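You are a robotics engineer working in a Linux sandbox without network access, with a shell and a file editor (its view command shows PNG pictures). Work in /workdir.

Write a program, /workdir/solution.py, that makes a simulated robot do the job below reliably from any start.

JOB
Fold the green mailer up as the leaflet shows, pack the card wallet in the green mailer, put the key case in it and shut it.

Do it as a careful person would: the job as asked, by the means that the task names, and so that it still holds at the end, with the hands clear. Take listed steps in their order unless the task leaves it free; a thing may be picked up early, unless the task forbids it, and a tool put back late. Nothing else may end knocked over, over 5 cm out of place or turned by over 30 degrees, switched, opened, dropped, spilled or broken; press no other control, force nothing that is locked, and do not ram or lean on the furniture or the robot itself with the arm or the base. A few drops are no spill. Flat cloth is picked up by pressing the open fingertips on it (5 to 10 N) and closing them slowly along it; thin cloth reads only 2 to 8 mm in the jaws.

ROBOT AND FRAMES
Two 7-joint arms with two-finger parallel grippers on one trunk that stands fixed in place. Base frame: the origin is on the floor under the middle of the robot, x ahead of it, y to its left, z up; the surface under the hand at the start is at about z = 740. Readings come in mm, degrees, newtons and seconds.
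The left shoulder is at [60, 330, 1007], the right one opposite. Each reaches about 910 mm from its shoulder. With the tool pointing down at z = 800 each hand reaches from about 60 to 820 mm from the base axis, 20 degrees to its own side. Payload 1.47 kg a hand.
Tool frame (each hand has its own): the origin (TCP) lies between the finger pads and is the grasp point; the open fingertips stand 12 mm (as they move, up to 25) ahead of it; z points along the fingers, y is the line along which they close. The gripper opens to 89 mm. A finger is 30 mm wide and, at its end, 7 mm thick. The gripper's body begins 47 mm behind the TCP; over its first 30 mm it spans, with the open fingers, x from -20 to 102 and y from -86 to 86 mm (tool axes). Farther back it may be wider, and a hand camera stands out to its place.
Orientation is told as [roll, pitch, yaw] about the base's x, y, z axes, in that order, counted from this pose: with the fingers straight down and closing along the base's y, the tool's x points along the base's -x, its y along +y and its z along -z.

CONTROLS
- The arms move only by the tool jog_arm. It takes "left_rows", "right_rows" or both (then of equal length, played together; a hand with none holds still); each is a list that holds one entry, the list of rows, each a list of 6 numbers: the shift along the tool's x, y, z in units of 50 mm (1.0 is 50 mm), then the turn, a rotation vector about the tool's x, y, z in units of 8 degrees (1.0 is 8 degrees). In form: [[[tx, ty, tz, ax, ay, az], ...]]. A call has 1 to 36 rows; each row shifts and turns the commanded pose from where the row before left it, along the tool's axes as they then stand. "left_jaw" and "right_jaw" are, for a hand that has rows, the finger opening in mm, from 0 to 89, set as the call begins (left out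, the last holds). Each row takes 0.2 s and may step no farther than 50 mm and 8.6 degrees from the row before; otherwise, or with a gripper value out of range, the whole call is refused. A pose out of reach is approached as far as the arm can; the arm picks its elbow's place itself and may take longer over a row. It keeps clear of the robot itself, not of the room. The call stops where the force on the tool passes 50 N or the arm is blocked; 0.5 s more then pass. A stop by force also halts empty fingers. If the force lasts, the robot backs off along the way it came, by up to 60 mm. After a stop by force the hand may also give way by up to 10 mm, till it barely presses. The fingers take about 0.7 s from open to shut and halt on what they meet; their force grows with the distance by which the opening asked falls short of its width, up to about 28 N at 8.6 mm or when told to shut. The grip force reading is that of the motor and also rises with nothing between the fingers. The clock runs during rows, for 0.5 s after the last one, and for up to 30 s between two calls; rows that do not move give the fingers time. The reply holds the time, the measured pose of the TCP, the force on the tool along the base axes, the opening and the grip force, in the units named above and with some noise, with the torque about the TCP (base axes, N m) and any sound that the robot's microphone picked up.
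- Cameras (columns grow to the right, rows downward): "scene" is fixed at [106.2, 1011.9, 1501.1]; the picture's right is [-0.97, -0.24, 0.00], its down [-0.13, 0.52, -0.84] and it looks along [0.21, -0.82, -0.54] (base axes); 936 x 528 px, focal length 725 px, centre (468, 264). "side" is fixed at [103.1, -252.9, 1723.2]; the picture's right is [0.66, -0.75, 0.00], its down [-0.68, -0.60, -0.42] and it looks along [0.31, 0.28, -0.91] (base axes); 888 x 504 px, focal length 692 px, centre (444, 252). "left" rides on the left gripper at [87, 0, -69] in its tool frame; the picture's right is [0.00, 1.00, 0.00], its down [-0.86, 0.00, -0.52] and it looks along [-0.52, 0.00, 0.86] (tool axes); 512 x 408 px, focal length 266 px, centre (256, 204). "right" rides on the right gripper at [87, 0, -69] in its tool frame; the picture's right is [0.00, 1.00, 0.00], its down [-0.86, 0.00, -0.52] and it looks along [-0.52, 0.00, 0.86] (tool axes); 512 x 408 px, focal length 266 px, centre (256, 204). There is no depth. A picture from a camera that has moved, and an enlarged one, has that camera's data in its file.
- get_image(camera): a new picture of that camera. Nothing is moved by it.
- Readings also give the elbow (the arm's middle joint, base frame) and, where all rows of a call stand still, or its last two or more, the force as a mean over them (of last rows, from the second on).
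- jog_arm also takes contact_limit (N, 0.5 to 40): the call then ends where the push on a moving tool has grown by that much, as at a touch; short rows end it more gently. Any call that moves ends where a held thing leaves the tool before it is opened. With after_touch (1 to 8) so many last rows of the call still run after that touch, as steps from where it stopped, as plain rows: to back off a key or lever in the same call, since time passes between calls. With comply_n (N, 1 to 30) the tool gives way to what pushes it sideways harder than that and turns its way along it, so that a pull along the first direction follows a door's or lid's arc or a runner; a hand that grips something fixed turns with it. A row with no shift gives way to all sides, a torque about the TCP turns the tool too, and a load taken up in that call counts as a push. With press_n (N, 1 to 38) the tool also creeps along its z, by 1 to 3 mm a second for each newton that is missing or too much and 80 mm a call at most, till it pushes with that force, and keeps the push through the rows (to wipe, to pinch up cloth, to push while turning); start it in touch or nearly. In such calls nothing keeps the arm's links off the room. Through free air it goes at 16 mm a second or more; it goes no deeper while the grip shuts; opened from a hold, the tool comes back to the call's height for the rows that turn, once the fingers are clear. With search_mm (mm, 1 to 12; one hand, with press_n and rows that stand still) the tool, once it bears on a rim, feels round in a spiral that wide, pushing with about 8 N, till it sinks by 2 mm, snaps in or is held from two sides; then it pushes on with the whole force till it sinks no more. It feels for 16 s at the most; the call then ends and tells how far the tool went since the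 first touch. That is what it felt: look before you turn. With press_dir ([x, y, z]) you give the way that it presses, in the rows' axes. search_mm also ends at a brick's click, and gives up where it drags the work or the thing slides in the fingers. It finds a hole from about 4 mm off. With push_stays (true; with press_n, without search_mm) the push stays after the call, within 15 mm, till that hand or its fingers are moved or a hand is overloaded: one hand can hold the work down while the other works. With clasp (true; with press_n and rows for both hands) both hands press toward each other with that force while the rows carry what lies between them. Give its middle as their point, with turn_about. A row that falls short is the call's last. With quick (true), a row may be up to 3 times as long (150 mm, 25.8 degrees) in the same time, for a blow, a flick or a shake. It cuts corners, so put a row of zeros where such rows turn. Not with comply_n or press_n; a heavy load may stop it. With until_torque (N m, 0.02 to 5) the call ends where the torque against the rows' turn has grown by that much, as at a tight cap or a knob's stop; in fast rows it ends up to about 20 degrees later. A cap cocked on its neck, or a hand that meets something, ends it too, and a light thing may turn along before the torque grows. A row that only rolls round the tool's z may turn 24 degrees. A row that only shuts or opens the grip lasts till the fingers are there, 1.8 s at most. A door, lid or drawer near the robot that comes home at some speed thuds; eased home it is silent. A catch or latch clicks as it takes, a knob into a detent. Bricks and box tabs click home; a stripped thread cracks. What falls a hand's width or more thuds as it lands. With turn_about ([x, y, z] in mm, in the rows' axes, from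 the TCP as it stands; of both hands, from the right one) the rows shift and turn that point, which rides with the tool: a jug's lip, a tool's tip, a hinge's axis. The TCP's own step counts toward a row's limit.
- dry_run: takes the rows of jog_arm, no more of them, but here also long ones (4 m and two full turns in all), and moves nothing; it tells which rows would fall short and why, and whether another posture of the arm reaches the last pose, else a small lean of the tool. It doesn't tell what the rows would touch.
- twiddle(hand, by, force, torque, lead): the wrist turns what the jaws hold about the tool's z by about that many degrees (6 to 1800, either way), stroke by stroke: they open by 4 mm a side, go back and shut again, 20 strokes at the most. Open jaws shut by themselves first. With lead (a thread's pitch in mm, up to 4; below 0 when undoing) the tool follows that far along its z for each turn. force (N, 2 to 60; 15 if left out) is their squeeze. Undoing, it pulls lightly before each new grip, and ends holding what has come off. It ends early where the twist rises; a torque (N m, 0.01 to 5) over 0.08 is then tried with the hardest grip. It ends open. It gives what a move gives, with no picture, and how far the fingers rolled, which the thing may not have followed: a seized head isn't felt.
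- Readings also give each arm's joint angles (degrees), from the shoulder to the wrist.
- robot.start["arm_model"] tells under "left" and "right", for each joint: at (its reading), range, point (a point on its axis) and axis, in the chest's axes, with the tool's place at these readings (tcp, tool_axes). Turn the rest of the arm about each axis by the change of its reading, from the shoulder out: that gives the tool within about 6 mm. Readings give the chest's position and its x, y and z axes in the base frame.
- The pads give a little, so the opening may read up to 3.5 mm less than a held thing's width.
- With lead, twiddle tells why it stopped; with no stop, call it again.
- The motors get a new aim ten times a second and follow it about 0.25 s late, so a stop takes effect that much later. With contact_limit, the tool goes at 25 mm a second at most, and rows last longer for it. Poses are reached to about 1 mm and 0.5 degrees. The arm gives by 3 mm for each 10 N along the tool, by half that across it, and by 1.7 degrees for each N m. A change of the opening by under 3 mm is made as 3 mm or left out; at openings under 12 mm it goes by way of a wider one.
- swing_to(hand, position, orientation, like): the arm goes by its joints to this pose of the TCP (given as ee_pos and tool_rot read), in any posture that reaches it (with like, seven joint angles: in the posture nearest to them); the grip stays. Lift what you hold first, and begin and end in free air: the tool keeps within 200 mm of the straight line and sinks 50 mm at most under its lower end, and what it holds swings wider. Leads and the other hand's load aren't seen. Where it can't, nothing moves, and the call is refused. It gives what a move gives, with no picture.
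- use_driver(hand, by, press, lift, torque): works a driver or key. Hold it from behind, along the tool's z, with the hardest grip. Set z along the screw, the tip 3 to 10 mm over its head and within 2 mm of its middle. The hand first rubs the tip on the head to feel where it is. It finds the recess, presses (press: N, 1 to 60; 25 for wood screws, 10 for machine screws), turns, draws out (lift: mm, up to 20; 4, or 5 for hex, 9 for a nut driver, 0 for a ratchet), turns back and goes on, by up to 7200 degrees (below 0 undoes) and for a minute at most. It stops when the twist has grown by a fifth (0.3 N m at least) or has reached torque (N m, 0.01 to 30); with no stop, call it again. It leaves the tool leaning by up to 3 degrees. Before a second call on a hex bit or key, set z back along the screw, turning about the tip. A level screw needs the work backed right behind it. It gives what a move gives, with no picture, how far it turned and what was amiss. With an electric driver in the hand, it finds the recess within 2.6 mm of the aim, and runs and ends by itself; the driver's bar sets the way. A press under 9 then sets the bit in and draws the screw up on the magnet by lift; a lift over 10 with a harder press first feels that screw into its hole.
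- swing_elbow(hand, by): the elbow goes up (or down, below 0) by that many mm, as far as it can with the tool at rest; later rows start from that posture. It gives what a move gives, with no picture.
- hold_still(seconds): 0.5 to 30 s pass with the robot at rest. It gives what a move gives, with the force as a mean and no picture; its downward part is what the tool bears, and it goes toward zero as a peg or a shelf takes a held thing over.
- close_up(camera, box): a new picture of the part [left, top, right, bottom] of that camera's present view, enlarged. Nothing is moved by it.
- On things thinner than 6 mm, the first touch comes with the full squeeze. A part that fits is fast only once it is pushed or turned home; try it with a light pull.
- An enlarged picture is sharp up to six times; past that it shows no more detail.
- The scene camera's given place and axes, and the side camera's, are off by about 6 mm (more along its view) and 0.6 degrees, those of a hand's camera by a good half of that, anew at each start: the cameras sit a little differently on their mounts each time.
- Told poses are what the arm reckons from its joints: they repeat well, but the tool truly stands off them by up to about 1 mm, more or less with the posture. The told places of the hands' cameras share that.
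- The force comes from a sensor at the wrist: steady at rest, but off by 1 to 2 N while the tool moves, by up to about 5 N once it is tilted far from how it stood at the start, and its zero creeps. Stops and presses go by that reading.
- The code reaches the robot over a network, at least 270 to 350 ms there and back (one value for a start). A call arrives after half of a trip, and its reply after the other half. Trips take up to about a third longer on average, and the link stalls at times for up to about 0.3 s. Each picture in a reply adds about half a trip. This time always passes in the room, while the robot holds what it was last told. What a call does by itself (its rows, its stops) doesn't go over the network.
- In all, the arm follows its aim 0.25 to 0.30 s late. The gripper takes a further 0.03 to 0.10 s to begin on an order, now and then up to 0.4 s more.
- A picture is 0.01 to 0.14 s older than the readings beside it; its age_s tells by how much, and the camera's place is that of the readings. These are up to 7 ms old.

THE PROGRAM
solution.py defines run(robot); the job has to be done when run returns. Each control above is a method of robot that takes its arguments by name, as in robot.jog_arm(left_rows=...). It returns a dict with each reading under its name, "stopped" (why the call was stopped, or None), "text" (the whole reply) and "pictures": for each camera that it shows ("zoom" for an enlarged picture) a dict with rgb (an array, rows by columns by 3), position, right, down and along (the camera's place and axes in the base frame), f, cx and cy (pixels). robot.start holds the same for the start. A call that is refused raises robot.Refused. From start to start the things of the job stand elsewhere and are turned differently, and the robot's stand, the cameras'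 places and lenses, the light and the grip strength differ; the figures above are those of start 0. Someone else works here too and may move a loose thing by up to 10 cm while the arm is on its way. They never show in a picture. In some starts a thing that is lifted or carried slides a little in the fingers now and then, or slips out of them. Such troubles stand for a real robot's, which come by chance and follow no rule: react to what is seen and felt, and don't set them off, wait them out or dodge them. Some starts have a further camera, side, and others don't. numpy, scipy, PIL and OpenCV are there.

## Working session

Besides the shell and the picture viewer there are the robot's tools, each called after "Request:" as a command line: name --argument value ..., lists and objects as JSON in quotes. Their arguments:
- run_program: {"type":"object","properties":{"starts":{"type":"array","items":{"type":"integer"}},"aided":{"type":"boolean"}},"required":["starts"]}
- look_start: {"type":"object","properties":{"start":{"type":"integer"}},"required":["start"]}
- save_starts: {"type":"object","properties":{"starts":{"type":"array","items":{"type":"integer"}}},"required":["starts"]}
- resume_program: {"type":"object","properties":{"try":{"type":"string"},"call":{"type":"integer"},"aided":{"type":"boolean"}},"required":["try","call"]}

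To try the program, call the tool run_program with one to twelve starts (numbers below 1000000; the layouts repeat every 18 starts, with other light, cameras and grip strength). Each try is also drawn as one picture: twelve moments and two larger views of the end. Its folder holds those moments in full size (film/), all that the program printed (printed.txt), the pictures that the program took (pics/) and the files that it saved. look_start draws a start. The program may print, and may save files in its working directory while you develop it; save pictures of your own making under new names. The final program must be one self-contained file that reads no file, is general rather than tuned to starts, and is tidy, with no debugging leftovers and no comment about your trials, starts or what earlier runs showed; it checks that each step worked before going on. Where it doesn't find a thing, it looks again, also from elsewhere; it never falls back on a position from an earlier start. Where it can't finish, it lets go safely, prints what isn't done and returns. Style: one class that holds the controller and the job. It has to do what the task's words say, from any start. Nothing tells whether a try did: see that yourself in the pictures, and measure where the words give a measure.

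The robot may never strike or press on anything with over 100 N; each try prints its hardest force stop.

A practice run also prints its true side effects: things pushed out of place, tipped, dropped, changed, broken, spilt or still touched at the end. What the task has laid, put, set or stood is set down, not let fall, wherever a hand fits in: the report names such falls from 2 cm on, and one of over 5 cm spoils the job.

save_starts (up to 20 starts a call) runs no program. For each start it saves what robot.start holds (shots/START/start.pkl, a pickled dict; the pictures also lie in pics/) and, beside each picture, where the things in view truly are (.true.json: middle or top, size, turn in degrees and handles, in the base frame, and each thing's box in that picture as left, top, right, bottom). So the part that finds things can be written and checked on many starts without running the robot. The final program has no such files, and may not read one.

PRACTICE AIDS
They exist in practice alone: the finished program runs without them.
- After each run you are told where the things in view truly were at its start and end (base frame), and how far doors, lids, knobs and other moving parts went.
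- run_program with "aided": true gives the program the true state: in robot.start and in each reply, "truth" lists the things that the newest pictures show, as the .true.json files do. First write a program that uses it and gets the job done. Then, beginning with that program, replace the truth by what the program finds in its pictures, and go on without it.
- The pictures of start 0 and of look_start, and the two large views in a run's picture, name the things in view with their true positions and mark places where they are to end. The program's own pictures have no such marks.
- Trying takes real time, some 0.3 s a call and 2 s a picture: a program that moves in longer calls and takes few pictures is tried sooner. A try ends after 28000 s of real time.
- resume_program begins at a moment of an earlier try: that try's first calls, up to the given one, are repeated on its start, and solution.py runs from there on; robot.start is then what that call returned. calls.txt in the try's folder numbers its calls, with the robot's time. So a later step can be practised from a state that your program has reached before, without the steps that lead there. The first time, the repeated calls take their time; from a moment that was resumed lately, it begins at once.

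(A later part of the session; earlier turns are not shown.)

```bash
cd /workdir && sed -n 520,930p job.py
```

```text
        return np.einsum("nij,nj->ni", axes, marks[:, 1:4] + along * marks[:, 4:7]) + shifts

    def cast(self, view, state, pixels):
        """Whether the model shows a green face (not a cut edge) at these pixels, and how far off it is."""
        place, axes = self.lens(view, state)
        rays = np.c_[(pixels - (view["cx"], view["cy"])) / view["f"], np.ones(len(pixels))] @ axes
        green, depth = np.zeros(len(rays), bool), np.full(len(rays), np.inf)
        for number, (panel, shift) in enumerate(zip(*self.frames(state)), 1):
            start, way = (place - shift) @ panel, panel.T @ rays.T + 1e-9
            for face in -1, 1:
                far = (face * np.sign(start[2]) * SKIN - start[2]) / way[2]
                u, v = np.int32((4 * (start[:2, None] + far * way[:2]) + 1200.5).clip(0, 2399))
                hit = (self.chart[u, v] == number) & (far > 0) & (far < depth)
                green[hit], depth[hit] = face > 0, far[hit]
        return green, depth

    def scan(self, views, names, choices, cell):
        """Gives these creases the choice of angles under which the model covers most green and least else."""
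        grids = []
        for view in views:
            gap = max(2, cell * view["f"] / max(400, view["position"][2] - TABLE))
            rows, columns = view["green"].shape
            pixels = np.stack(np.meshgrid(np.arange(1, columns, gap), np.arange(1, rows, gap)), -1)
            worth = (self.sample(view["card"], pixels) - 0.6) * self.sample(view["free"], pixels)
            grids.append((view, pixels.reshape(-1, 2), worth.ravel()))

        def cover(values):
            state = {**self.state, **dict(zip(names, values))}
            return sum(worth[self.cast(view, state, pixels)[0]].sum() for view, pixels, worth in grids)

        self.state.update(zip(names, max(choices, key=cover)))

    def match(self, view, reach):
        """The marks that bound green in this view, their outward normals, and the nearest such edges
        in the picture: their pixels, and how clear they are."""
        pixels, depth = self.project(view, self.state, self.edges(self.state, self.marks))
        way = self.project(view, self.state, self.edges(self.state, self.marks, 1.0))[0] - pixels
        normals = way[:, ::-1] * (1, -1) / np.linalg.norm(way, axis=1, keepdims=True).clip(1e-6)
        bulge = normals * (self.marks[:, 7] * SKIN * view["f"] / depth)[:, None]
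        (green_a, depth_a), (green_b, depth_b) = (
            self.cast(view, self.state, pixels + bulge + k * normals) for k in (1, -1))
        outward = np.where(self.marks[:, 7] != 0, self.marks[:, 7], green_b * 1.0 - green_a)
        seen = np.where(self.marks[:, 7] != 0, np.isinf(np.where(outward > 0, depth_a, depth_b)), outward != 0)
        seen &= np.minimum(depth_a, depth_b) > depth - 6
        seen &= self.sample(view["free"], pixels[None])[0] > 0.99
        if not seen.any():
            return None
        normals, pixels, bulge = (normals * outward[:, None])[seen], pixels[seen], bulge[seen]
        span = int(reach * view["f"] / np.median(depth)) + 1
        steps = np.arange(-span - 2, span + 3)
        line = (pixels + bulge)[:, None] + steps[:, None] * normals[:, None]
        green, card = self.sample(view["green"], line), self.sample(view["card"], line)
        drop = (green[:, 1:-3] - green[:, 3:-1]).clip(0)
        gate = card[:, :-4] * (1 - card[:, 4:].clip(0, 0.8)) * (self.sample(view["free"], line).min(1) > 0.99)[:, None]
        clear = gate * drop / (green[:, :-4].clip(0) + 10)
        best = (clear * np.exp(-(steps[2:-2] / span) ** 2)).argmax(1)
        weights = drop * (np.abs(np.arange(drop.shape[1]) - best[:, None]) <= 2) + 1e-6
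        offsets = weights @ steps[2:-2] / weights.sum(1)
        return self.marks[seen], normals, pixels + offsets[:, None] * normals, clear[np.arange(len(best)), best]

    def misses(self, view, state, marks, normals, found):
        pixels, depth = self.project(view, state, self.edges(state, marks))
        return ((pixels - found) * normals).sum(1) * depth / view["f"]

    def fit(self, views, names, reaches):
        """Draws the model's edges onto the pictures'.  Returns the share of them that agree."""
        start, share = vec(*[self.state[name] for name in names]), 0
        firmness = vec(*[0.15 if name in MOUNTS else 0.05 if name in CREASES else 0.001 for name in names])
        for reach in reaches:
            matches = [(view, found) for view in views for found in [self.match(view, reach)] if found]
            if not matches:
                return 0

            def misses():
                return np.concatenate([self.misses(view, self.state, *found[:3]) for view, found in matches])

            miss, slopes = misses(), []
            for name in names:
                self.state[name] += 0.1
                slopes.append((misses() - miss) / 0.1)
                self.state[name] -= 0.1
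            slopes, now = np.array(slopes), vec(*[self.state[name] for name in names])
            clear = np.concatenate([found[3] for _, found in matches]) > 0.1
            step = np.zeros(len(names))
            for scale in reach / 2, reach / 3, reach / 4:
                weights = clear / (1 + ((miss + step @ slopes) / scale) ** 2)
                step = -np.linalg.solve(slopes * weights @ slopes.T + np.diag(firmness),
                                        slopes @ (weights * miss) + firmness * (now - start))
            self.state.update(zip(names, now + step))
            share = np.mean(clear & (np.abs(miss + step @ slopes) < 1.5))
        return share

    def ground(self, view, steps, height=0):
        """The pixels of a level square grid round the mailer."""
        points = self.origin + np.stack(np.meshgrid(steps, steps, [height], indexing="ij"), -1)[:, :, 0]
        return self.project(view, self.state, points)[0]

    def search(self, views, twist):
        """Slides the model's silhouette over the pictures, laid flat on the table, at many headings."""
        wide, near = np.arange(-600, 601, 6), np.arange(-288, 289, 6)
        maps = [self.sample((view["card"] - 0.6) * view["free"], self.ground(view, wide)) for view in views]
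        rays = [self.ground(view, near).reshape(-1, 2) for view in views]
        headings = self.state["heading"] + np.arange(-twist, twist + 1, 5)
        scores = np.array([sum(
            cv2.matchTemplate(worth, np.float32(self.cast(view, {**self.state, "heading": heading}, pixels)[0])
                              .reshape(len(near), -1), cv2.TM_CCORR)
            for view, worth, pixels in zip(views, maps, rays)) for heading in headings])
        best, *cells = np.unravel_index(scores.argmax(), scores.shape)
        self.state.update(zip(PLACE, [*(self.origin[:2] + wide[cells] - near[0]), headings[best]]))

    def watch(self, hand, place, target, heading=180):
        """Swings a hand's camera to a place from which it sees a target clear of the fingers."""
        axes = tool(0, 0, heading)
        axes = spin(arc(axes @ vec(-sin(22), 0, cos(22)), target - place)) @ axes
        self.swing(hand, (place - axes @ vec(87, 0, -69), axes))

    def take_posts(self, forward=-70, heading=180):
        if self.post != (forward, heading):
            for side, hand in HANDS.items():
                self.watch(hand, self.origin + vec(forward, 195 * side, 400),
                           self.origin + 50 * self.axes[:, 0] + 30 * UP, heading)
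            self.wait(0.5)
            self.post = forward, heading

    def survey(self):
        """Finds the flat blank, and from views of it from both ends the errors of the hand cameras."""
        views = [self.view(*entry) for entry in self.robot.start["pictures"].items()]
        self.state["x"], self.state["y"] = (self.aim["left"][0] + self.aim["right"][0])[:2] / 2
        for _ in range(3):
            self.search(views, 180)
            views = []
            for post in (230, 0), (-70, 180):
                self.take_posts(*post)
                views += [self.snap(hand) for hand in HANDS.values()]
            self.fit(views, PLACE, (25, 15, 10))
            if self.fit(views, PLACE + MOUNTS, (10, 6, 4, 3, 2.5, 2.5)) > 0.6:
                return
            self.state.update(dict.fromkeys(MOUNTS, 0.0))
            views.append(self.snap("scene"))
        raise RuntimeError("the flat mailer was not found")

    def look(self, expected):
        """Measures the mailer anew after a stroke that should have set these creases to these angles."""
        self.take_posts()
        before, angles = (vec(*[state[name] for name in expected]) for state in (self.state, expected))
        self.state.update(expected)
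        rigid = ["front", "back"] if max(self.state["outer", side] for side in HANDS) > 45 else []
        plain = [name for name in expected if name[0] not in ("top", "inner") and name not in rigid]
        loose = [name for name in dict.fromkeys([*plain, "front", "back", "lid", ("wing", 1), ("wing", -1)])
                 if name not in rigid]
        for zoom in True, False, False:
            views = [self.snap(hand, zoom) for hand in HANDS.values()]
            if not zoom:
                self.search(views, 45)
                self.search(views, 15)
            self.scan(views, list(expected), np.linspace(angles, before, 5), 6)
            self.fit(views, PLACE, (16, 10, 6, 4))
            for name in plain:
                self.scan(views, [name], np.minimum(self.state[name] + np.arange(-21, 22, 3)[:, None], 91), 3)
            self.fit(views, PLACE + loose, (8, 6, 4))
            for name in plain:                          # small flaps show only once their walls are placed
                if name not in ("front", "back", "lid"):
                    self.scan(views, [name], np.r_[self.state[name], np.arange(-21, 94, 3)][:, None], 2)
            if self.fit(views, PLACE + loose, (6, 4, 3, 2.5)) > 0.45:
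                return
        raise RuntimeError("the mailer was not recognised")

    @staticmethod
    def tint(name, rgb):
        """The saturation of the pixels that have an item's hue."""
        hue, spread, _ = ITEMS[name][1]
        hsv = cv2.cvtColor(rgb, cv2.COLOR_RGB2HSV)
        return hsv[..., 1] * ((np.abs((hsv[..., 0] - hue + 180) % 360 - 180) < spread) & (hsv[..., 2] > 25))

    def spot(self, name, view):
        """The middle, the yaw and the pitch of an item that this view shows whole and flat on the table."""
        def reshape(mask, step, size):
            return cv2.morphologyEx(mask, step, cv2.getStructuringElement(cv2.MORPH_ELLIPSE, (size, size)))

        def outlines(mask):
            return cv2.findContours(mask, cv2.RETR_EXTERNAL, cv2.CHAIN_APPROX_NONE)[0]

        def filled(shapes):
            return cv2.drawContours(np.zeros(tint.shape, np.uint8), shapes, -1, 1, cv2.FILLED)

        (width, length, thick), (*_, leather), found = *ITEMS[name], []
        tint = self.tint(name, self.sample(view["rgb"], self.ground(view, np.arange(-500, 500, 1.5), thick / 2)))
        for saturation in 0.33, 0.5, 0.6, 0.68:         # the higher ones tell leather from wood beside it
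            mask = reshape(reshape(np.uint8(tint > saturation), cv2.MORPH_OPEN, 3), cv2.MORPH_CLOSE, 9)
            for outline in outlines(reshape(filled(outlines(mask)), cv2.MORPH_OPEN, 9)):
                corners = 1.5 * cv2.boxPoints(cv2.minAreaRect(outline))[:, ::-1] - 500
                across, along = sorted(np.diff(corners[:3], axis=0), key=np.linalg.norm)
                size = np.linalg.norm([across, along], axis=1)
                middle = self.origin + vec(*corners.mean(0), thick / 2)
                if (np.abs(size - (width + 5, length + 5)).max() < 13 and 3 * cv2.contourArea(outline) > size.prod()
                        and PLATE - 15 < middle[0] < REACH and np.median(tint[filled([outline]) > 0]) > leather):
                    found.append((middle, np.degrees(np.arctan2(across[1], across[0])), 0.0))
            if found:
                return min(found, key=lambda item: np.linalg.norm(item[0] - view["position"]))
        return None

    def locate(self, name, near):
        """The same for an item near a point, however it lies: fits a block to its colour in both
        hands' pictures."""
        size = ITEMS[name][0] - vec(3, 4, 2)            # its edges are rounded
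        corners, maps = np.array([*itertools.product((-0.5, 0.5), repeat=3)]) * size, []
        self.take_posts()
        for hand in HANDS.values():
            view = self.snap(hand)
            tint = cv2.morphologyEx(self.tint(name, view["rgb"]), cv2.MORPH_CLOSE, np.ones((7, 7)))
            hiding = np.maximum(view["card"], view["rgb"].max(2) < 40)
            worth = np.maximum(((tint - 0.4) / 0.1).clip(-1, 1), 0.9 * hiding - 1)
            maps.append((view, np.float32(worth * view["free"])))

        def block(x, y, floor, yaw, pitch):
            points = corners @ turn("xz", (pitch, yaw)).T
            return points + (x, y, TABLE + abs(floor) - points[:, 2].min())

        def cover(guess):
            points, total = block(*guess), -3 * abs(guess[2]) - 6 * abs(guess[4])
            for view, worth in maps:
                hull = cv2.convexHull(np.int32(8 * self.project(view, self.state, points)[0] - 4))
                mask = cv2.fillConvexPoly(np.zeros(worth.shape, np.uint8), hull, 1, cv2.LINE_8, 3)
                scale = np.linalg.norm(near - view["position"]) / view["f"]
                total += cv2.mean(worth, mask)[0] * cv2.countNonZero(mask) * scale ** 2
            return total

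        guesses = self.random.normal([*near[:2], 0, 0, 0], [30, 30, 10, 60, 35], (400, 5))
        for spread in np.geomspace(1, 0.04, 14):
            best = np.array(sorted(guesses, key=cover)[-12:])
            guesses = np.r_[best, best.repeat(9, 0) + self.random.normal(0, spread * vec(8, 8, 6, 14, 16), (108, 5))]
        if cover(best[-1]) < 0.8 * size[0] * size[1]:
            return None
        yaw, pitch = best[-1, 3:]
        pitch = (pitch + 90) % 180 - 90
        return block(*best[-1]).mean(0), yaw, pitch * (abs(pitch) > 15)

    def sightings(self, name):
        """Looks for an item where it last was, then from where the hands are, and then all round."""
        targets = [self.origin + vec(forward, 260 * side, 0) for forward in (130, -40) for side in HANDS]
        if name in self.seen:
            targets.insert(0, vec(*self.seen[name][0][:2], TABLE))
            if np.linalg.norm(targets[0] - self.origin) < NEAR:
                yield self.locate(name, targets[0])
        for hand in HANDS.values():
            yield self.spot(name, self.snap(hand))
        for target in targets:
            side = 1 if target[1] > self.state["y"] else -1
            self.watch(HANDS[side], vec(max(target[0] - 100, 280), target[1] + 70 * side, TABLE + 440), target)
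            yield self.spot(name, self.snap(HANDS[side]))
        yield self.spot(name, self.snap("scene"))
        for v in 0, 100, -100:
            yield self.locate(name, self.origin + v * self.axes[:, 1])

    def find(self, name):
        for self.seen[name] in filter(None, self.sightings(name)):
            return self.seen[name]
        raise RuntimeError(f"the {name} was not found")

    # ------------------------------------------------------------------ front and back wall

    def start_front(self, v):
        def pusher(u, z):
            return self.at((u, v, z), tool())

        self.over(self.other, pusher(-133, 0), 80)
        self.hold(self.own, self.on_card(28, v, tool(28, 15, 0)), 33, (-2.4, 0))
        return self.other, pusher

    def lift_front(self, v):
        """Nothing gets under flat card, so a finger presses on its edge and lifts it by friction."""
        (hand, pusher), force = self.start_front(v), 14 + 2 * self.tries
        self.move(hand, *[pusher(u, z) for u, z in (
            (-133, 14), (-133, 8), (-133, 5), (-133, 3), (-132, 1), (-132, 0), (-130, -1), (-128, -1))], step=25)
        self.press(hand, [self.aim[hand]] * 10, force, self.axes[:, 0])
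        point, axes = self.aim[hand]
        angles = np.r_[np.zeros(5), np.linspace(1, 16, 14), np.linspace(19, 46, 12)]
        self.press(hand, [(point + self.axes @ vec(57 - 57 * cos(a), 0, 57 * sin(a)), axes) for a in angles],
                   force, self.axes[:, 0], 5)
        self.move(hand, pusher(-125, 62), pusher(-140, 60))
        return {"front": 20}

    def crease_front(self, v):
        hand, pusher = self.start_front(v)

        def behind(a):
            lag = np.interp(a, [15, 60, 100], [10, 12, 14])
            if a <= 90:
                return pusher(-54 - 57 * cos(a) - SKIN * sin(a) - lag, max(2, 57 * sin(a) - 14))
            return pusher(-54 - 45 * cos(a) - SKIN * sin(a) - lag, SKIN + 45 * sin(a) - SKIN * cos(a))

        def upon(a):
            return pusher(-59 - 57 * cos(a), SKIN + 57 * sin(a) - SKIN * cos(a))

        self.move(hand, pusher(-132, 14), step=20)
        self.move(hand, pusher(-131, 2), behind(15), step=6)
        self.move(hand, *map(behind, np.linspace(18, 130, 30)), still=2)
        self.move(hand, upon(132), upon(140), upon(150), step=3, still=2)
        self.wait(12)
        self.move(hand, upon(140), upon(125), pusher(-45, 70), pusher(-75, 90), step=8)
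        return {"front": 87, ("front ear", 1): -12, ("front ear", -1): -12}

    def start_back(self, pose, brace):
        self.over(self.own, pose, 80)
        self.hold(self.other, self.on_card(10, 40, tool(-20, -25)), 27, brace)

    def lift_lid(self):
        """Lifts the lid by friction, at the slanting front edge of a wing."""
        normal = vec(0.945, 0.327, 0)

        def beside(gap, z):
            return self.at(vec(202, 106, z) + gap * normal, tool(0, 0, 199))

        self.start_back(beside(25, 0), normal[:2])
        self.move(self.own, beside(22, 10), step=20)
        self.move(self.own, beside(20, -1.5), beside(12, -2), step=5, still=3)
        self.load(self.own, -(10 + 1.5 * self.tries) * normal - 2 * UP, 2)
        point, axes = self.aim[self.own]
        self.move(self.own, *[(point + self.axes @ vec(90 * cos(a) - 90, 0, 97 * sin(a)), axes)
                              for a in np.linspace(2, 44, 20)], still=2)
        self.move(self.own, beside(25, 70))
        return {"back": 1, "lid": 14}

    def raise_back(self):
        """Pushes the lid up in the notch between wing and tuck flap; the back wall follows."""
        axes = tool(0, 40)

        def notch(back):
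            lid = back + np.interp(back, [0, 10, 25, 45, 85], [15, 27, 33, 35, 31])
            return self.at((69 + 58 * cos(back) + 96 * cos(lid), 83, 58 * sin(back) + 96 * sin(lid) - 20), axes)

        self.start_back(self.at((236, 100, 5), axes), (0.945, 0.327))
        self.move(self.own, self.at((236, 100, 16), axes), step=20)
        self.move(self.own, self.at((236, 100, 5), axes), self.at((232, 83, 5), axes), notch(0), step=8, still=2)
        self.move(self.own, *map(notch, np.r_[np.linspace(1.5, 15, 10), np.linspace(18.5, 76, 20)]), still=2)
        self.move(self.own, notch(65), notch(55), self.at((190, 130, 130), axes), step=20)
        return {"back": 30, "lid": 21}

    def sweep_back(self):
        """Sweeps lid and back wall forward over the base by the tuck flap's edge."""
        def edge(a):
            radius, drop = (214, 20) if a <= 90 else (194, 0)
            return self.at((70.5 + radius * cos(a), -20, SKIN + radius * sin(a) - drop), tool(0, 15, 0))

        self.hold(self.other, self.on_card(0, -165, tool(0, -20, -90), 70), jaw=70)
        self.over(self.own, edge(40), 230)
        self.move(self.own, *map(edge, range(40, 151, 5)), step=20, still=2)
        self.wait(5)
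        self.move(self.own, *map(edge, range(150, 69, -10)), step=35)
        return {"back": 67, "lid": 24}

    def crease_back(self):
        """Bends the back wall far over.  The holding hand stops the lid, which so comes to lean back."""
        def wall(a):
            point = (54 + 48 * cos(a) + SKIN * sin(a), 10, SKIN + 48 * sin(a) - SKIN * cos(a))
            return self.at(point, tool(np.interp(a, [80, 130], [18, 25]), 15, 0), part=(-15, 0))

        self.hold(self.other, self.on_card(-20, 10, tool(-14, -10)))
        behind = self.at((147, 10, 42), tool(12, 15, 0))
        self.over(self.own, behind, 250)
        self.move(self.own, behind, step=25)
        self.move(self.own, *map(wall, range(65, 141, 5)), step=8, still=2)
        self.move(self.own, wall(150), wall(160), step=4, still=2)
        self.load(self.own, vec(-7, 0, -17), 1.2)
        self.wait(12)
        self.move(self.own, *map(wall, range(150, 69, -10)), step=12)
        self.move(self.own, self.at((170, 10, 50), tool(15, 15, 0)), self.at((175, 10, 240), tool(0, 0, 0)))
        return {"back": 85, "lid": -28, ("back ear", 1): -13, ("back ear", -1): -13}

    # ------------------------------------------------------------------ ears and side walls

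    def slide(self, place, heading):
        """Takes the mailer by its front wall and slides it to another place."""
        def wall():
            return self.at((-54, 35, 35), tool(0, 0, heading))

        self.over(self.own, wall(), jaw=40)
        self.move(self.own, wall())
        self.pinch(self.own, "the front wall", 1.5, 7)
        poses = []
        for step in np.linspace([self.state[name] for name in PLACE], place, 15):
            self.state.update(zip(PLACE, step))
            poses.append(wall())
        self.move(self.own, *poses, still=2)
        self.grip(self.own, 30)
        return {"lid": self.state["lid"]}

    def fold_ear(self, end):
        """Sweeps the front (-1) or back (1) ear far inward, low down so that its wall is not pulled over."""
        back = end > 0
        name = "back ear" if back else "front ear", self.side

        def ear(a):
            axes = tool(end * np.interp(a, [0, 40, 120], (6, -3, -7) if back else (10, 0, -6)),
                        np.interp(a, [-25, 40, 140], (38, 42, 40) if back else (20, 36, 30)), 182)
            radius = np.interp(a, [80, 100, 125, 150], (44, 22, 25, 38) if back else (44, 42, 42, 42))
            normal = vec(end * cos(a), sin(a), 0)
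            point = vec(end * (54 - radius * sin(a)), 87.2 + radius * cos(a), 0) + SKIN * normal - corner(axes, normal)
            return self.at((*point[:2], 8 + droop(axes)), axes)

        self.hold(self.other, self.on_card(-8, -35, tool(-4, -10, 248)))
        start = min(self.state[name], 40) - 17
        point, axes = ear(start)
        out = self.axes @ vec(end / 2, 1, 0)
        self.over(self.own, (point + 45 * out, axes), 130)
        self.move(self.own, (point + 16 * out + 30 * UP, axes), (point, axes))
        self.move(self.own, *map(ear, np.linspace(start, 155, 35)[1:]), still=2)
        self.wait(10)
        point, axes = self.aim[self.own]
        self.move(self.own, (point - 45 * axes[:, 2], axes), (point - 60 * axes[:, 2] + 60 * out, axes))
        return {name: 90}
```

```bash
cd /workdir && sed -n 930,1325p job.py
```

```text
        return {name: 90}

    def roll_side(self):
        """Raises the outer wall and rolls the inner one over the ears.  The other hand grips the
        opposite side and tips the mailer up, so that a finger gets under the flat flap."""
        own, other = self.own, self.other

        def flap(outer, inner, radius, lean, jaw=0):
            top = np.interp(inner, [0, 25, 105, 180], [0, 13, 92, 90])
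            point = vec(-8, 90.7, SKIN)
            for length, a in (58.1, 0), (6.7, top), (radius, inner), (SKIN, inner - 90):
                point += length * vec(0, cos(outer + a), sin(outer + a))
            return self.at(point, tool(-8, lean), jaw, (0, -jaw / 2 - (5.3 if inner < 80 else 0)))

        def holder(z, tilt=0):
            return self.at((1, -87.2, z), tool(0, -tilt))

        def astride(jaw):
            return self.at((-8, 93.5 - jaw / 2, 14), tool(-8, 0), jaw)

        self.over(other, holder(20), jaw=44)
        self.move(other, holder(20))
        if self.state["outer", -self.side] < 45:        # dragging the ears down squares their walls
            self.grip(other, 0, 5)
            self.move(other, holder(2), step=3, still=2)
            self.move(other, holder(7), step=3)
            self.grip(other, 14)
        else:
            self.move(other, holder(7))
        self.pinch(other, "the opposite side", 1.5, 13)
        self.move(other, holder(22, 1), holder(30, 4), holder(36, 7.5), step=4)
        outside = self.at((-8, 238, 26), tool(-4, 35))
        self.over(own, outside, 130)
        self.move(own, outside, self.at((-8, 199, 25), tool(-4, 45)), step=15, still=2)
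        self.play({other: self.path(other, [holder(6)], 3), own: self.path(own, [flap(16, 10, 38, 45)], 1.5)}, still=2)
        self.move(own, *[flap(a, 10, r, 45) for a, r in ((20, 36), (30, 36), (40, 36), (50, 36), (60, 32), (70, 27), (80, 22))],
                  step=10, still=2)
        self.move(own, flap(80, 10, 22, 45, 48), step=15, jaw=48, still=3)
        self.move(own, *[flap(90, *keys, 48) for keys in (
            (15, 22, 45), (35, 22, 45), (55, 23, 42), (75, 25, 36), (90, 27, 28), (105, 31, 18), (120, 38, 8), (130, 46, 2))],
            step=4, still=2)
        self.move(own, astride(48), step=6, still=2)
        for jaw in 38, 28, 19, 10, 0:
            self.move(own, astride(max(jaw, 12)), jaw=jaw, still=3)
        self.grip(own, 24)
        point, axes = self.aim[own]
        self.move(own, (point - 70 * axes[:, 2], axes))
        self.grip(other, 24)
        return {"front": 89.5, "back": 89.5, **{(name, self.side): 90 for name in ("outer", "top", "inner")}}

    def click_side(self):
        """Presses on the rolled wall, which drives its tabs into the slots."""
        def rim(z):
            return self.at(((-8, -24, 16, -8)[self.tries], 86.5, z), tool(-5, 0))

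        self.over(self.own, rim(70))
        self.move(self.own, rim(70))
        self.move(self.own, rim(63), rim(51 - 1.5 * self.tries), step=2, still=3)
        self.move(self.own, rim(70))
        return {("outer", self.side): 90}

    def free_side(self):
        """Spreads the front and the back wall, in case the roll has caught on top of one of them."""
        inside = self.at((0, 58, 32), tool(0, 0, 90), 84)
        self.over(self.own, inside, jaw=50)
        self.move(self.own, inside, step=20)
        for jaw in 76, 86, 50:
            self.grip(self.own, jaw, 3)
        return {("outer", self.side): 52, ("top", self.side): 52, ("inner", self.side): 62}

    # ------------------------------------------------------------------ packing

    def put_down(self, hand, name):
        """Lowers an item till it touches, unless it has slipped out, and opens the fingers."""
        (point, axes), width = self.aim[hand], ITEMS[name][0][0]
        self.carrying = False
        if self.script is None:
            self.seen[name] = point, 0, 0
            if self.now[hand + "_width"] > width - 9:
                self.move(hand, (vec(*point[:2], TABLE + ahead(width) + 4), axes), step=2, contact_limit=3)
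            self.move(hand, above(self.aim[hand], 1), jaw=max(width, self.now[hand + "_width"]) + 6, still=3)

    def carry(self, name, spot, heading):
        """Takes an item by its long sides and lays it level on a spot (mailer axes), jaws toward heading."""
        width, length, thick = ITEMS[name][0]
        middle, yaw, pitch = self.seen[name]
        u, v, z = (middle - self.origin) @ turn("z", self.state["heading"])
        side, near, inside = 1 if v > 0 else -1, np.hypot(u, v) < NEAR, abs(u) < 54 and abs(v) < 84 and z < 58
        spot = vec(*spot) * (1, side, 1)
        # a propped item is taken toward its raised end, where the walls leave room for the fingers
        tips = middle + pitch / 2.5 * turn("xz", (pitch, yaw))[:, 1] - (1 + abs(pitch) / 9) * UP

        def stroke(flip, swap):
            hand, lean = self.own, pitch * flip / 90
            first = np.clip(lean, -10, 10)
            last = np.clip(first - lean, -25, 25)
            axes = tool(0, 0, yaw + flip) @ turn("y", first)
            grasp = tips - ahead(width) * axes[:, 2], axes
            if inside:
                swap = np.copysign(90, axes[:, 0] @ self.axes[:, 1])
            level = self.at(spot, tool(0, 0, side * heading + swap) @ turn("y", last))[1]
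            offset = level @ axes.T @ (grasp[0] - middle) + (thick + length * abs(sin(lean + last - first))) / 2 * UP

            def holding(*underside):
                return self.origin + self.axes @ underside + offset, level

            self.move(hand, above(grasp, 190), above(grasp, 70), step=40, jaw=width + (10 if near else 20), still=2)
            if self.script is None and not near:
                seen = self.spot(name, self.snap(hand))
                if not seen or np.linalg.norm(seen[0] - middle) > 45:
                    raise RuntimeError(f"the {name} has moved")
                grasp = grasp[0] + seen[0] - middle, turn("z", (seen[1] - yaw + 90) % 180 - 90) @ axes
            self.move(hand, above(grasp, 40), grasp, step=8, contact_limit=8)
            lifted = above(grasp, 15 + spot[2] if inside else max(20, 86 - z))
            aside = lifted[0] + max(0, 215 - abs(v)) * self.axes[:, 1], lifted[1]
            way = [] if inside else [aside, holding(spot[0], 215, 78), holding(*spot[:2], 78)]
            try:
                self.pinch(hand, f"the {name}", width - 9, width + 3, width - 14)
                self.carrying = True
                self.move(hand, lifted, *way, holding(*spot[:2], spot[2] + 18), step=20, still=2)
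            finally:
                self.put_down(hand, name)
            self.laid = self.script is None
            self.move(hand, above(self.aim[hand], 80), step=15)
            return {"lid": self.state["lid"]}

        def clears_lid(flip):
            u, v, _ = (middle + 90 * vec(cos(yaw + flip), sin(yaw + flip), 0) - self.origin) @ self.axes
            return self.tries % 3 == 2 or not (25 < u < 190 and abs(v) < 165)

        self.laid = False
        self.take_posts()       # the other hand waits there, out of the way
        flips = sorted((90, -90), key=lambda flip: cos(yaw + flip))
        self.perform(stroke, [side], [*filter(clears_lid, flips)] or flips, (90, -90))

    # ------------------------------------------------------------------ wings, tuck flap and lid

    def on_lid(self, lid, along, inward=0.0, v=0.0):
        """A point along the lid from its hinge and inward of it, when the lid stands at this angle."""
        return vec(56 + along * cos(lid) - inward * sin(lid), v, 59.6 + along * sin(lid) + inward * cos(lid))

    def steady(self):
        """Presses on the outer corner of the side wall, clear of lid and wing."""
        axes = tool(0, 15, 90)
        pose = self.at(vec(-20, 91.5, 61) + 10 * axes[:, 0], axes, 22)
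        self.move(self.own, above(pose, 150), jaw=22)
        self.pin(self.own, pose, 18)

    def stand_lid(self):
        """Pushes the lid forward past the upright, where it then stays."""
        def behind(lid):
            return self.at(self.on_lid(lid, 158) + vec(-32, -5, -24), tool(0, -8, -90), 70)

        self.steady()
        self.move(self.other, above(behind(self.lid - 8), 70), behind(self.lid - 8), jaw=70)
        self.move(self.other, *map(behind, np.linspace(self.lid, 112 + 8 * self.tries, 12)), step=15, still=2)
        self.wait(5)
        self.move(self.other, behind(100), behind(85), above(behind(85), 60), step=15)
        return {"lid": 0}

    def fold_wing(self):
        """The other hand grips the lid upright, and a finger sweeps the wing round."""
        own, other = self.own, self.other

        def edge(lid, along):
            return self.at(self.on_lid(lid, along, 0, 14 - 0.14 * along), tool(0, -8, -90))

        def wing(a):
            axes, normal = tool(-4, 40), vec(cos(a), sin(a), 0)
            point = self.on_lid(90, 64, 40 * sin(a), 79.2 + 40 * cos(a))
            return self.at(point + SKIN * normal - corner(axes, normal), axes)

        self.move(other, edge(self.lid, 190), jaw=70)
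        self.move(other, edge(self.lid, 135), edge(90, 120), edge(90, 100), step=20, still=1)
        self.pinch(other, "the lid", 1.5, 7)
        (point, axes), out = wing(-40), self.axes[:, 1]
        self.move(own, (point + 50 * out + 100 * UP, axes), (point + 45 * out, axes), (point, axes), jaw=0)
        self.move(own, *map(wing, [*range(-35, 101, 5), *range(105, 154, 4)]), still=2)
        self.wait(8)
        self.move(own, *map(wing, range(142, 49, -10)), step=20)
        point, axes = self.aim[own]
        self.move(own, (point + 40 * out, axes), (point + 60 * out + 100 * UP, axes))
        self.grip(other, 40, 3)
        self.move(other, edge(90, 190))
        return {("wing", self.side): 88, "lid": 0}

    def fold_tuck(self):
        """Rolls the tuck flap forward in the jaws.  It keeps enough spring to hold the lid shut."""
        lid, tuck = self.lid, self.state["tuck"]

        def flap(lid, tuck, radius=19):
            point = self.on_lid(lid, 104.7 + radius * cos(tuck), radius * sin(tuck), -15)
            return self.at(point, turn("y", 90 - lid - tuck) @ tool(0, -18, 90))

        hand = self.other
        self.steady()
        self.move(hand, flap(lid, tuck, 90), jaw=60)
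        self.move(hand, flap(lid, tuck), step=20, still=1)
        self.pinch(hand, "the tuck flap", 1.5, 7)
        self.move(hand, *[flap(*keys) for keys in np.linspace((lid, tuck), (45, max(tuck, 45)), 10)], step=12)
        self.move(hand, *[flap(45, a) for a in np.linspace(max(tuck, 45), 108, 10)], still=2)
        self.wait(6)
        self.move(hand, *[flap(*keys) for keys in np.linspace((45, 108), (85, 64), 9)], step=12, still=2)
        self.grip(hand, 50)
        self.move(hand, flap(85, 64, 80))
        return {"tuck": 62, "lid": -6}

    def shut_lid(self):
        """The open jaws take the corner of lid and tuck flap between them, fold it tight, lead the
        flap in behind the front wall and press the lid home."""
        def rear(lid, radius, pitch, jaw):
            point = self.on_lid(lid, 104.7 - radius, -SKIN, -15)
            return self.at(point, turn("y", -pitch) @ tool(0, 0, -90), jaw, (0, -jaw / 2))

        def vee(lid, tuck, radius):
            jaw = 2 * radius * cos(tuck / 2) + 2 * SKIN * sin(tuck / 2)
            return rear(lid, radius, lid + tuck / 2 - 180, jaw), jaw

        start = min(self.lid, 135) - 12
        keys = [(a, *(np.interp(a, [66, 90, 110, 125, 135], k) for k in ([6, 15, 18, 20, 20], [0, 0, -5, -18, -25])), 85)
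                for a in np.linspace(start, 135, 8)]
        hand = self.other
        self.steady()
        self.move(hand, above(rear(*keys[0]), 90), jaw=85)
        self.move(hand, rear(*keys[0]), step=20)
        self.move(hand, *[rear(*key) for key in keys[1:]], step=10, still=2)
        self.move(hand, rear(135, 20, -25, 74), jaw=74, still=2)
        for tuck, radius in (58, 41), (72, 41), (86, 40), (100, 39), (114, 37):
            pose, jaw = vee(135, tuck, radius)
            self.move(hand, pose, step=5, jaw=jaw, still=2)
        self.move(hand, *[vee(a, 114, 37)[0] for a in (140, 145, 150, 154)], step=5, still=2)
        self.move(hand, *[rear(*key, jaw) for key in (
            (157, 34, 20), (160, 32, 5), (165, 30, -5), (172, 28, -8), (180, 26, -8))], step=4, still=2)
        home = self.aim[hand]
        self.move(hand, above(home, -4), step=2, still=3)
        self.wait(5)
        self.move(hand, above(home, 60), step=10)
        return {"lid": 91, "tuck": 89}

    # ------------------------------------------------------------------ the job

    def pursue(self, what, choose, repeats=3):
        """Does the action that choose() names and looks at what came of it, till none is needed."""
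        done = []
        while action := choose():
            self.tries, self.expected = done.count(action), {}
            if self.tries > repeats:
                raise RuntimeError(f"could not {what}")
            done.append(action)
            try:
                action[0](*action[1:])
                self.withdraw()
            except (RuntimeError, self.robot.Refused) as trouble:
                print(f"while trying to {what}: {trouble}")
                self.withdraw(70)
            self.look(self.expected)

    def outline(self, name, found):
        """An item's corners in mailer axes."""
        corners = np.array([(1, 1, 0), (1, -1, 0), (-1, -1, 0), (-1, 1, 0)]) * ITEMS[name][0] / 2
        return (found[0] + corners @ turn("z", found[1]).T - self.origin) @ self.axes

    def bring(self, name, spot, heading):
        """Carries an item till it is seen to lie on a spot (mailer axes).  One that has slipped out and
        fallen there is laid anew, if the fingers can get round it."""
        def choose():
            u, v, z = (self.find(name)[0] - self.origin) @ turn("z", self.state["heading"]) - spot
            there.append(abs(u) < 26 and abs(v) < 40 and z < 20)
            if not (there[-1] and (self.laid or sum(there) > 2)):
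                return self.carry, name, tuple(spot), heading

        self.laid, there = False, []
        self.pursue(f"lay the {name} in its place", choose, 9)

    def fold_front(self):
        def choose():
            if self.state["front"] < 80:
                return self.perform, self.lift_front if self.state["front"] < 10 else self.crease_front, HANDS, (-30, 25)

        self.pursue("fold the front wall", choose)

    def fold_back(self):
        """An item that lies where the finger has to go waits on the flat side flap meanwhile."""
        zone = np.float32([(200, 76), (256, 76), (256, 132), (200, 132)])
        near = 1 if self.state["heading"] > 0 else -1       # the side to which the lid points
        waiting = {}

        def in_the_way(side):
            self.side = side
            return [name for name, found in items.items()
                    if cv2.intersectConvexConvex(zone, np.float32(self.outline(name, found)[:, :2]))[0] > 0]

        def choose():
            if self.state["back"] < 20:
                items.update({name: self.find(name) for name in ITEMS})
                for name in in_the_way(near):
                    waiting[name] = items[name]
                    self.bring(name, vec(0, 175 * near, 2 * SKIN), 90)
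                sides = [near] if in_the_way(-near) else [near, -near]
                return self.perform, self.lift_lid if self.lid < 8 else self.raise_back, sides
            if self.state["back"] < 78:
                swept = self.state["back"] > 55 and self.state["lid"] > 5
                return self.perform, self.crease_back if swept else self.sweep_back, [near, -near]

        items = {}
        self.pursue("fold the back wall", choose)
        for name, (middle, yaw, _) in waiting.items():
            spot = (middle - self.origin) @ turn("z", self.state["heading"])
            self.bring(name, spot * (1, 1, 0), yaw - self.state["heading"])

    def line_up(self):
        """Slides the mailer toward where both arms reach round it best, as far as the items leave room."""
        def overlap(seen, depth, left, right):
            return np.minimum(depth - np.abs(seen.real), np.minimum(left - seen.imag, right + seen.imag)).clip(0)

        def choose():
            if (np.abs(vec(*[self.state[name] for name in PLACE]) - best) > (15, 15, 6)).any():
                return self.perform, self.slide, HANDS, [tuple(best)], (90, -90)

        self.side, here = 1, vec(*[self.state[name] for name in PLACE])
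        corners = [self.outline(name, self.find(name)) @ self.axes.T + self.origin for name in ITEMS]
        rims = np.linspace(corners, np.roll(corners, 1, 1), 8).reshape(-1, 3) @ (1, 1j, 0)
        shifts = vec((0, 0, 0), *itertools.product(range(-20, 141, 10), range(-60, 31, 10), range(-40, 41, 4)))
        x, y, heading = (here + np.linspace(0, shifts, 9)).T[..., None]
        seen = (rims - x - 1j * y) * np.exp(-1j * np.radians(heading))      # the items, all along each way
        swept = overlap(seen, 56, *[218 if self.state["outer", side] < 45 else 110 for side in HANDS]).max((1, 2))
        crowded = overlap(seen[:, -1], 115, 180, 180).max(1)
        hidden = overlap(seen[:, -1] - 90, 130, 135, 135).max(1)            # under the lid
        x, y, heading = (here + shifts).T
        cramped = (435 + 290 * np.abs(sin(heading)) - x).clip(0)
        cost = np.square([swept / 4, crowded / 5, hidden / 15, cramped / 20, (x - 450) / 60, y / 60, heading / 15]).sum(0)
        best = here + shifts[cost.argmin()]
        if cost[0] > cost.min() + 1.5:
            self.pursue("line the mailer up", choose)

    def fold_ears(self):
        def choose():
            for side, (end, name) in itertools.product(HANDS, ((-1, "front ear"), (1, "back ear"))):
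                if self.state[name, side] < 78:
                    return self.perform, self.fold_ear, [side], [end]

        self.line_up()
        self.pursue("fold the ears in", choose)

    def fold_sides(self):
        """Begins with the side that is turned away from the robot."""
        def choose():
            if self.state["outer", side] < 82:
                return self.perform, self.roll_side, [side]
            self.state.update({("top", side): 90, ("inner", side): 90})
            if left == strokes or left and self.clicks < 2:
                return self.perform, left.pop(0), [side]

        strokes = [self.click_side, self.free_side, self.click_side] * 2
        for side in (-1, 1) if self.state["heading"] > 0 else (1, -1):
            self.clicks, left = 0, list(strokes)
            self.pursue("roll a side wall over and click it home", choose)
            if self.clicks < 2:
                print(f"the {HANDS[side]} wall stands, but not both of its tabs were heard to click")
            self.line_up()

    def pack(self):
        floor = 2 * SKIN
        for name, ((*_, thick), _) in ITEMS.items():
            self.bring(name, vec(0, 0, floor), 0)
            floor += thick

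    def shut(self):
        def choose():
            wings = [side for side in (-1, 1) if self.state["wing", side] < 80]
            if self.lid > 176 and self.state["tuck"] > 78:
                return None
            if self.lid < 72:
                return self.perform, self.stand_lid, HANDS
            if wings:
                return self.perform, self.fold_wing, wings[:1]
            return self.perform, self.fold_tuck if self.state["tuck"] < 48 else self.shut_lid, HANDS

        self.pursue("shut the lid", choose)

    def work(self):
        steps = [("finding the mailer", self.survey), ("the front wall", self.fold_front),
                 ("the back wall", self.fold_back), ("the ears", self.fold_ears), ("the side walls", self.fold_sides),
                 ("packing the card wallet and the key case", self.pack), ("shutting the mailer", self.shut)]
        try:
            while steps:
                steps[0][1]()
                steps.pop(0)
            print("done: the mailer is folded, packed and shut")
        except (RuntimeError, self.robot.Refused) as trouble:
            self.withdraw(70)
            print(f"{trouble}; not done:", ", ".join(what for what, _ in steps))


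def run(robot):
    MailerJob(robot).work()
```

```bash
cd /workdir && cat dev.py mk.py lg.sh sq.sh rolls.py ed.py; ls runs | tail -50
```

```text
# ---------------------------------------------------------------- development wrapper (not part of the final program)
import json, time, traceback
np.set_printoptions(precision=1, suppress=True, linewidth=250)
SHORT = {'front wall': 'front', 'back wall': 'back', 'lid': 'lid', 'tuck flap': 'tuck'}
for _n, _s in (('left', 1), ('right', -1)):
    SHORT.update({f'{_n} front ear': ('front ear', _s), f'{_n} back ear': ('back ear', _s), f'{_n} lid wing': ('wing', _s),
                  f'{_n} outer wall': ('outer', _s), f'{_n} wall top': ('top', _s), f'{_n} inner wall': ('inner', _s)})
def nm(k): return {'front': 'F', 'back': 'B', 'lid': 'L', 'tuck': 'T'}[k] if isinstance(k, str) else 'lr'[k[1] < 0] + ''.join(w[0] for w in k[0].split())
LOG = open('log.txt', 'w'); STATES = open('states.txt', 'w'); JOINTS = open('joints.txt', 'w')
def log(*a): LOG.write(' '.join(map(str, a)) + '\n'); LOG.flush()
_print = print
def print(*a): _print(*a); log('PRINT', *a)

class Proxy:
    def __init__(s, r):
        s.r, s.start, s.Refused, s.n, s.tr, s.ang, s.job = r, dict(r.start), r.Refused, RESUME.get('call', 0), {}, {}, None
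        s.truth(r.start)
    def truth(s, r):
        for t in r.get('truth') or []:
            o = s.tr.get(t['name'])
            if o and t["name"] in ITEMS and np.linalg.norm(vec(*o['centre']) - t['centre']) > 4 and t['name'] != 'green mailer': log('   MOVED', t['name'], vec(*t['centre']) - o['centre'], 'to', vec(*t['centre']), t.get('yaw'))
            if o and t['name'] == 'green mailer' and np.linalg.norm(vec(*o['centre']) - t['centre']) > 15: log('   MOVED mailer', vec(*t['centre']) - o['centre'])
            s.tr[t['name']] = t
            if t['name'][13:] in SHORT: s.ang[SHORT[t['name'][13:]]] = t['now']
    def place(s):
        m = s.tr.get('green mailer'); return None if not m else vec(*m['centre'][:2], (m['yaw'] + 270) % 360 - 180)
    def __getattr__(s, name):
        def call(**k):
            s.n += 1; pred = {}
            if name == 'jog_arm':
                for h in HANDS.values():
                    if h + '_rows' in k:
                        q = np.array([s.job.now[h + '_joint angles']]); P, A = s.job.aim[h]; Q = [q[0]]
                        for row in np.array(k[h + '_rows'][0]):
                            if np.abs(row).max() < 1e-9: continue
                            P, A = P + A @ row[:3] * 50, A @ spin(np.radians(row[3:] * 8)); q = s.job.follow(h, q, (P, A), 2)[0]; Q.append(q[0])
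                        pred[h] = np.array(Q)
            if name == 'swing_to': pred[k['hand']] = np.array([k['like']])
            try: r = getattr(s.r, name)(**k)
            except s.Refused as e:
                log(s.n, name, 'REFUSED', e, {a: b for a, b in k.items() if 'rows' not in a}); raise
            old = dict(s.ang); s.truth(r); j = s.job
            if 't' in r: j.now = r
            t = f"{s.n} {name[:5]} t{r.get('t', 0):.0f}"
            for h, Q in pred.items():
                q = vec(*r[h + '_joint angles']); JOINTS.write(repr((s.n, h, [*map(float, q)], [*map(float, Q[-1].round(1))])) + '\n'); JOINTS.flush()
                if np.abs(Q - q).max(1).min() > 14 and (not r.get('stopped') or True): log('   SWIVEL', s.n, h, Q[0].round(), '->', q.round(), 'pred', Q[-1].round())
            for h in HANDS.values():
                if h + '_rows' in k or k.get('hand') == h:
                    t += f" {h[0]}{j.tip(h)}F{np.round(vec(*r.get(h + '_mean force', r[h + '_wrist_force'])) @ j.axes)}w{r[h + '_width']:.0f}"
            if r.get('stopped'): t += ' STOP ' + r['stopped'][:90]
            extra = [l for l in r['text'].split('\n') if not l.startswith(('t:', 'left_', 'right_', 'chest', 'left joints', 'right joints', 'stopped in', 'stops so far'))]
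            if extra and name not in ('get_image', 'close_up'): t += ' TXT ' + ' '.join(extra)[:220]
            t += ' |' + ''.join(f' {nm(a)}{v:.0f}' for a, v in s.ang.items() if abs(v - old.get(a, 0)) > 1.5)
            if s.place() is not None:
                d = s.place() - vec(*[j.state[n] for n in PLACE])
                if np.abs(d).max() > 2.5: t += f' box{np.round(vec(*d[:2], 0) @ j.axes)[:2]}{d[2]:.0f}'
            log(t); return r
        return call

class Dev(MailerJob):
    def report(s, what):
        p = s.robot; t = f"== {what} @{p.n}: {vec(*[s.state[n] for n in PLACE])}"
        if p.place() is not None: t += f" err{vec(*[s.state[n] for n in PLACE]) - p.place()}"
        for k in CREASES:
            if abs(s.state[k]) > 2 or abs(p.ang.get(k, 0)) > 2:
                t += f" {nm(k)}{s.state[k]:.0f}" + (f"/{p.ang[k]:.0f}" if k in p.ang and abs(p.ang[k] - s.state[k]) > 1.5 else '')
        log(t, f'share{s.share:.2f}')
        STATES.write(repr(dict(call=p.n, what=what, state={k: round(float(v), 2) for k, v in s.state.items()}, truth=p.ang,
                               place=None if p.place() is None else [*map(float, p.place())])) + '\n'); STATES.flush()
    share = 0
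    def fit(s, *a): s.share = super().fit(*a); return s.share
    def survey(s):
        if RESUME:
            s.state.update(RESUME['state']); s.post = (-70, 180) if RESUME.get('looking', True) else None
            s.robot.start['pictures'] = {h: s.robot.r.get_image(camera=h)['pictures'][h] for h in HANDS.values()}; s.robot.n += 2
            return
        super().survey(); s.report('survey'); log('   mounts', vec(*[s.state[k] for k in MOUNTS]))
    def look(s, e):
        try: super().look(e)
        finally: s.report('look')
    def err(s, name, f):
        T = s.robot.tr.get(name)
        return f and f"{f[0]} y{f[1]:.0f} p{f[2]:.0f}" + (f" err{f[0] - T['centre']} {(f[1] - T['yaw'] + 90) % 180 - 90:.0f}" if T else '')
    def spot(s, name, view):
        f = super().spot(name, view); log('   spot', name, view['camera'], s.err(name, f)); return f
    def locate(s, name, near):
        f = super().locate(name, near); log('   spot/locate', name, near, s.err(name, f)); return f
    def posture(s, h, p):
        c = super().posture(h, p)
        if c[0] > 5: log('   posture', h, round(c[0]), c[1])
        return c
    def perform(s, stroke, *a):
        log('## ', stroke.__name__, a)
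        if stroke.__name__ in STOP_AT: raise SystemExit
        super().perform(stroke, *a)

def run(robot):
    p = Proxy(robot); j = p.job = Dev(p); t = time.time()
    try: MAIN(j)
    except SystemExit: pass
    except Exception: log(traceback.format_exc())
    log('real', round(time.time() - t), 'from', time.strftime('%H:%M:%S', time.gmtime(t)))
"""mk.py [--resume RUN CALL] [--stop a,b] [--main code] [--add file] | --final"""
import sys,glob
a=sys.argv[1:]; src=open('job.py').read()
if '--final' not in a:
    opt=lambda k,d=None,n=1:(a[a.index(k)+n] if k in a else d)
    res={}
    if '--resume' in a:
        call=int(opt('--resume',n=2)); st=[eval(l) for l in open(glob.glob(f"runs/{opt('--resume')}*")[0]+'/states.txt')]
        res=dict([x for x in st if x['call']<=call][-1]); res['looking']=res['call']==call; res['call']=call
    src+=f"\nRESUME = {res!r}\nSTOP_AT = {opt('--stop','').split(',')!r}\ndef MAIN(j):\n    {opt('--main','j.work()')}\n"+open('dev.py').read()
    if '--add' in a: src+='\n'+open(opt('--add')).read()
compile(src,'s','exec'); open('solution.py','w').write(src)
#!/bin/bash
# lg.sh [run prefix] [grep pattern]
d=$(ls -d /workdir/runs/${1}* | tail -1)
grep -E "${2:-^==|^##|STOP|TXT|REFUSED|PRINT|Error|File|real|spot|posture|mounts|SWIVEL}" $d/log.txt | sed -E 's/ +/ /g; s/\[ /[/g; s/\. / /g; s/\.\]/]/g' | cut -c1-${W:-210}
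#!/bin/bash
sed -E 's/ +/ /g; s/\[ /[/g; s/\. / /g; s/\.\]/]/g; s/jog_a //; s/-0([] ])/0\1/g; s/; the commanded pose.*\|/|/; s/the force on the tool passed its limit at/F/; s/ \(the reading[^|]*//' | cut -c1-${W:-170}
import sys,re,glob
for d in sorted(sum((glob.glob('runs/'+a+'*') for a in sys.argv[1:]),[])):
    A={}; on=False; out=''
    for l in open(d+'/log.txt'):
        if l.startswith('##') or l.startswith('real'):
            if out: print(out)
            on='roll_side' in l or 'click_side' in l; k=None; out=''
            if on: side='l' if '[1]' in l else 'r'; out=f"{d[5:8]}/{d.split('start')[1]} {l.split()[1][:4]} {side} o{A.get(side+'o',0)}:"
        if '|' in l and l[0].isdigit():
            for n,v in re.findall(r' ([A-Za-z]{1,3})(-?\d+)(?= |$)',l.split('|')[-1].rstrip()): A[n]=int(v)
            if on and 'jog_a' in l:
                m=re.search(' '+side+r'\[([^\]]*)\]F\[([^\]]*)\]w(\d+)',l); c='*'*l.count('click')
                if m and 'roll' in out[:14]:
                    P,F,w=[float(x) for x in m[1].split()],[float(x) for x in m[2].split()],int(m[3])
                    if k is None and w>44 and P[2]<80: k=0; out+=f" F{A.get('F')}B{A.get('B')} e{A.get(side+'fe')},{A.get(side+'be')}"
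                    if k is not None:
                        if k in(1,2,3,4,7): out+=f" |{A.get(side+'t',0)}/{A.get(side+'i',0)} w{w} f{F[1]:.0f},{F[2]:.0f}"
                        k+=1
                elif m and c: out+=f" f{m[2].split()[2]}"
                out+=c
s=open('job.py').read()
def rep(a,b,n=1):
    global s
    assert s.count(a)>=1,a
    if n: assert s.count(a)==n,(s.count(a),a)
    s=s.replace(a,b)
def between(a,b,new):
    global s
    i=s.index(a); j=s.index(b,i); s=s[:i]+new+s[j:]
def save(): open('job.py','w').write(s)
051_start0
051_start17
051_start18
052_start0
052_start18
053_start1
053_start10
053_start12
053_start14
053_start18
053_start4
053_start7
054_start6
055_start12
056_start18
057_start19
057_start20
057_start24
057_start25
057_start30
057_start33
057_start36
058_start24
059_start24
060_start24
061_start37
061_start39
061_start40
061_start41
061_start44
061_start45
061_start46
061_start47
061_start50
061_start52
061_start53
062_start37
063_start37
064_start44
064_start50
064_start52
064_start54
064_start56
064_start57
064_start60
064_start62
064_start63
064_start65
064_start66
064_start69
```

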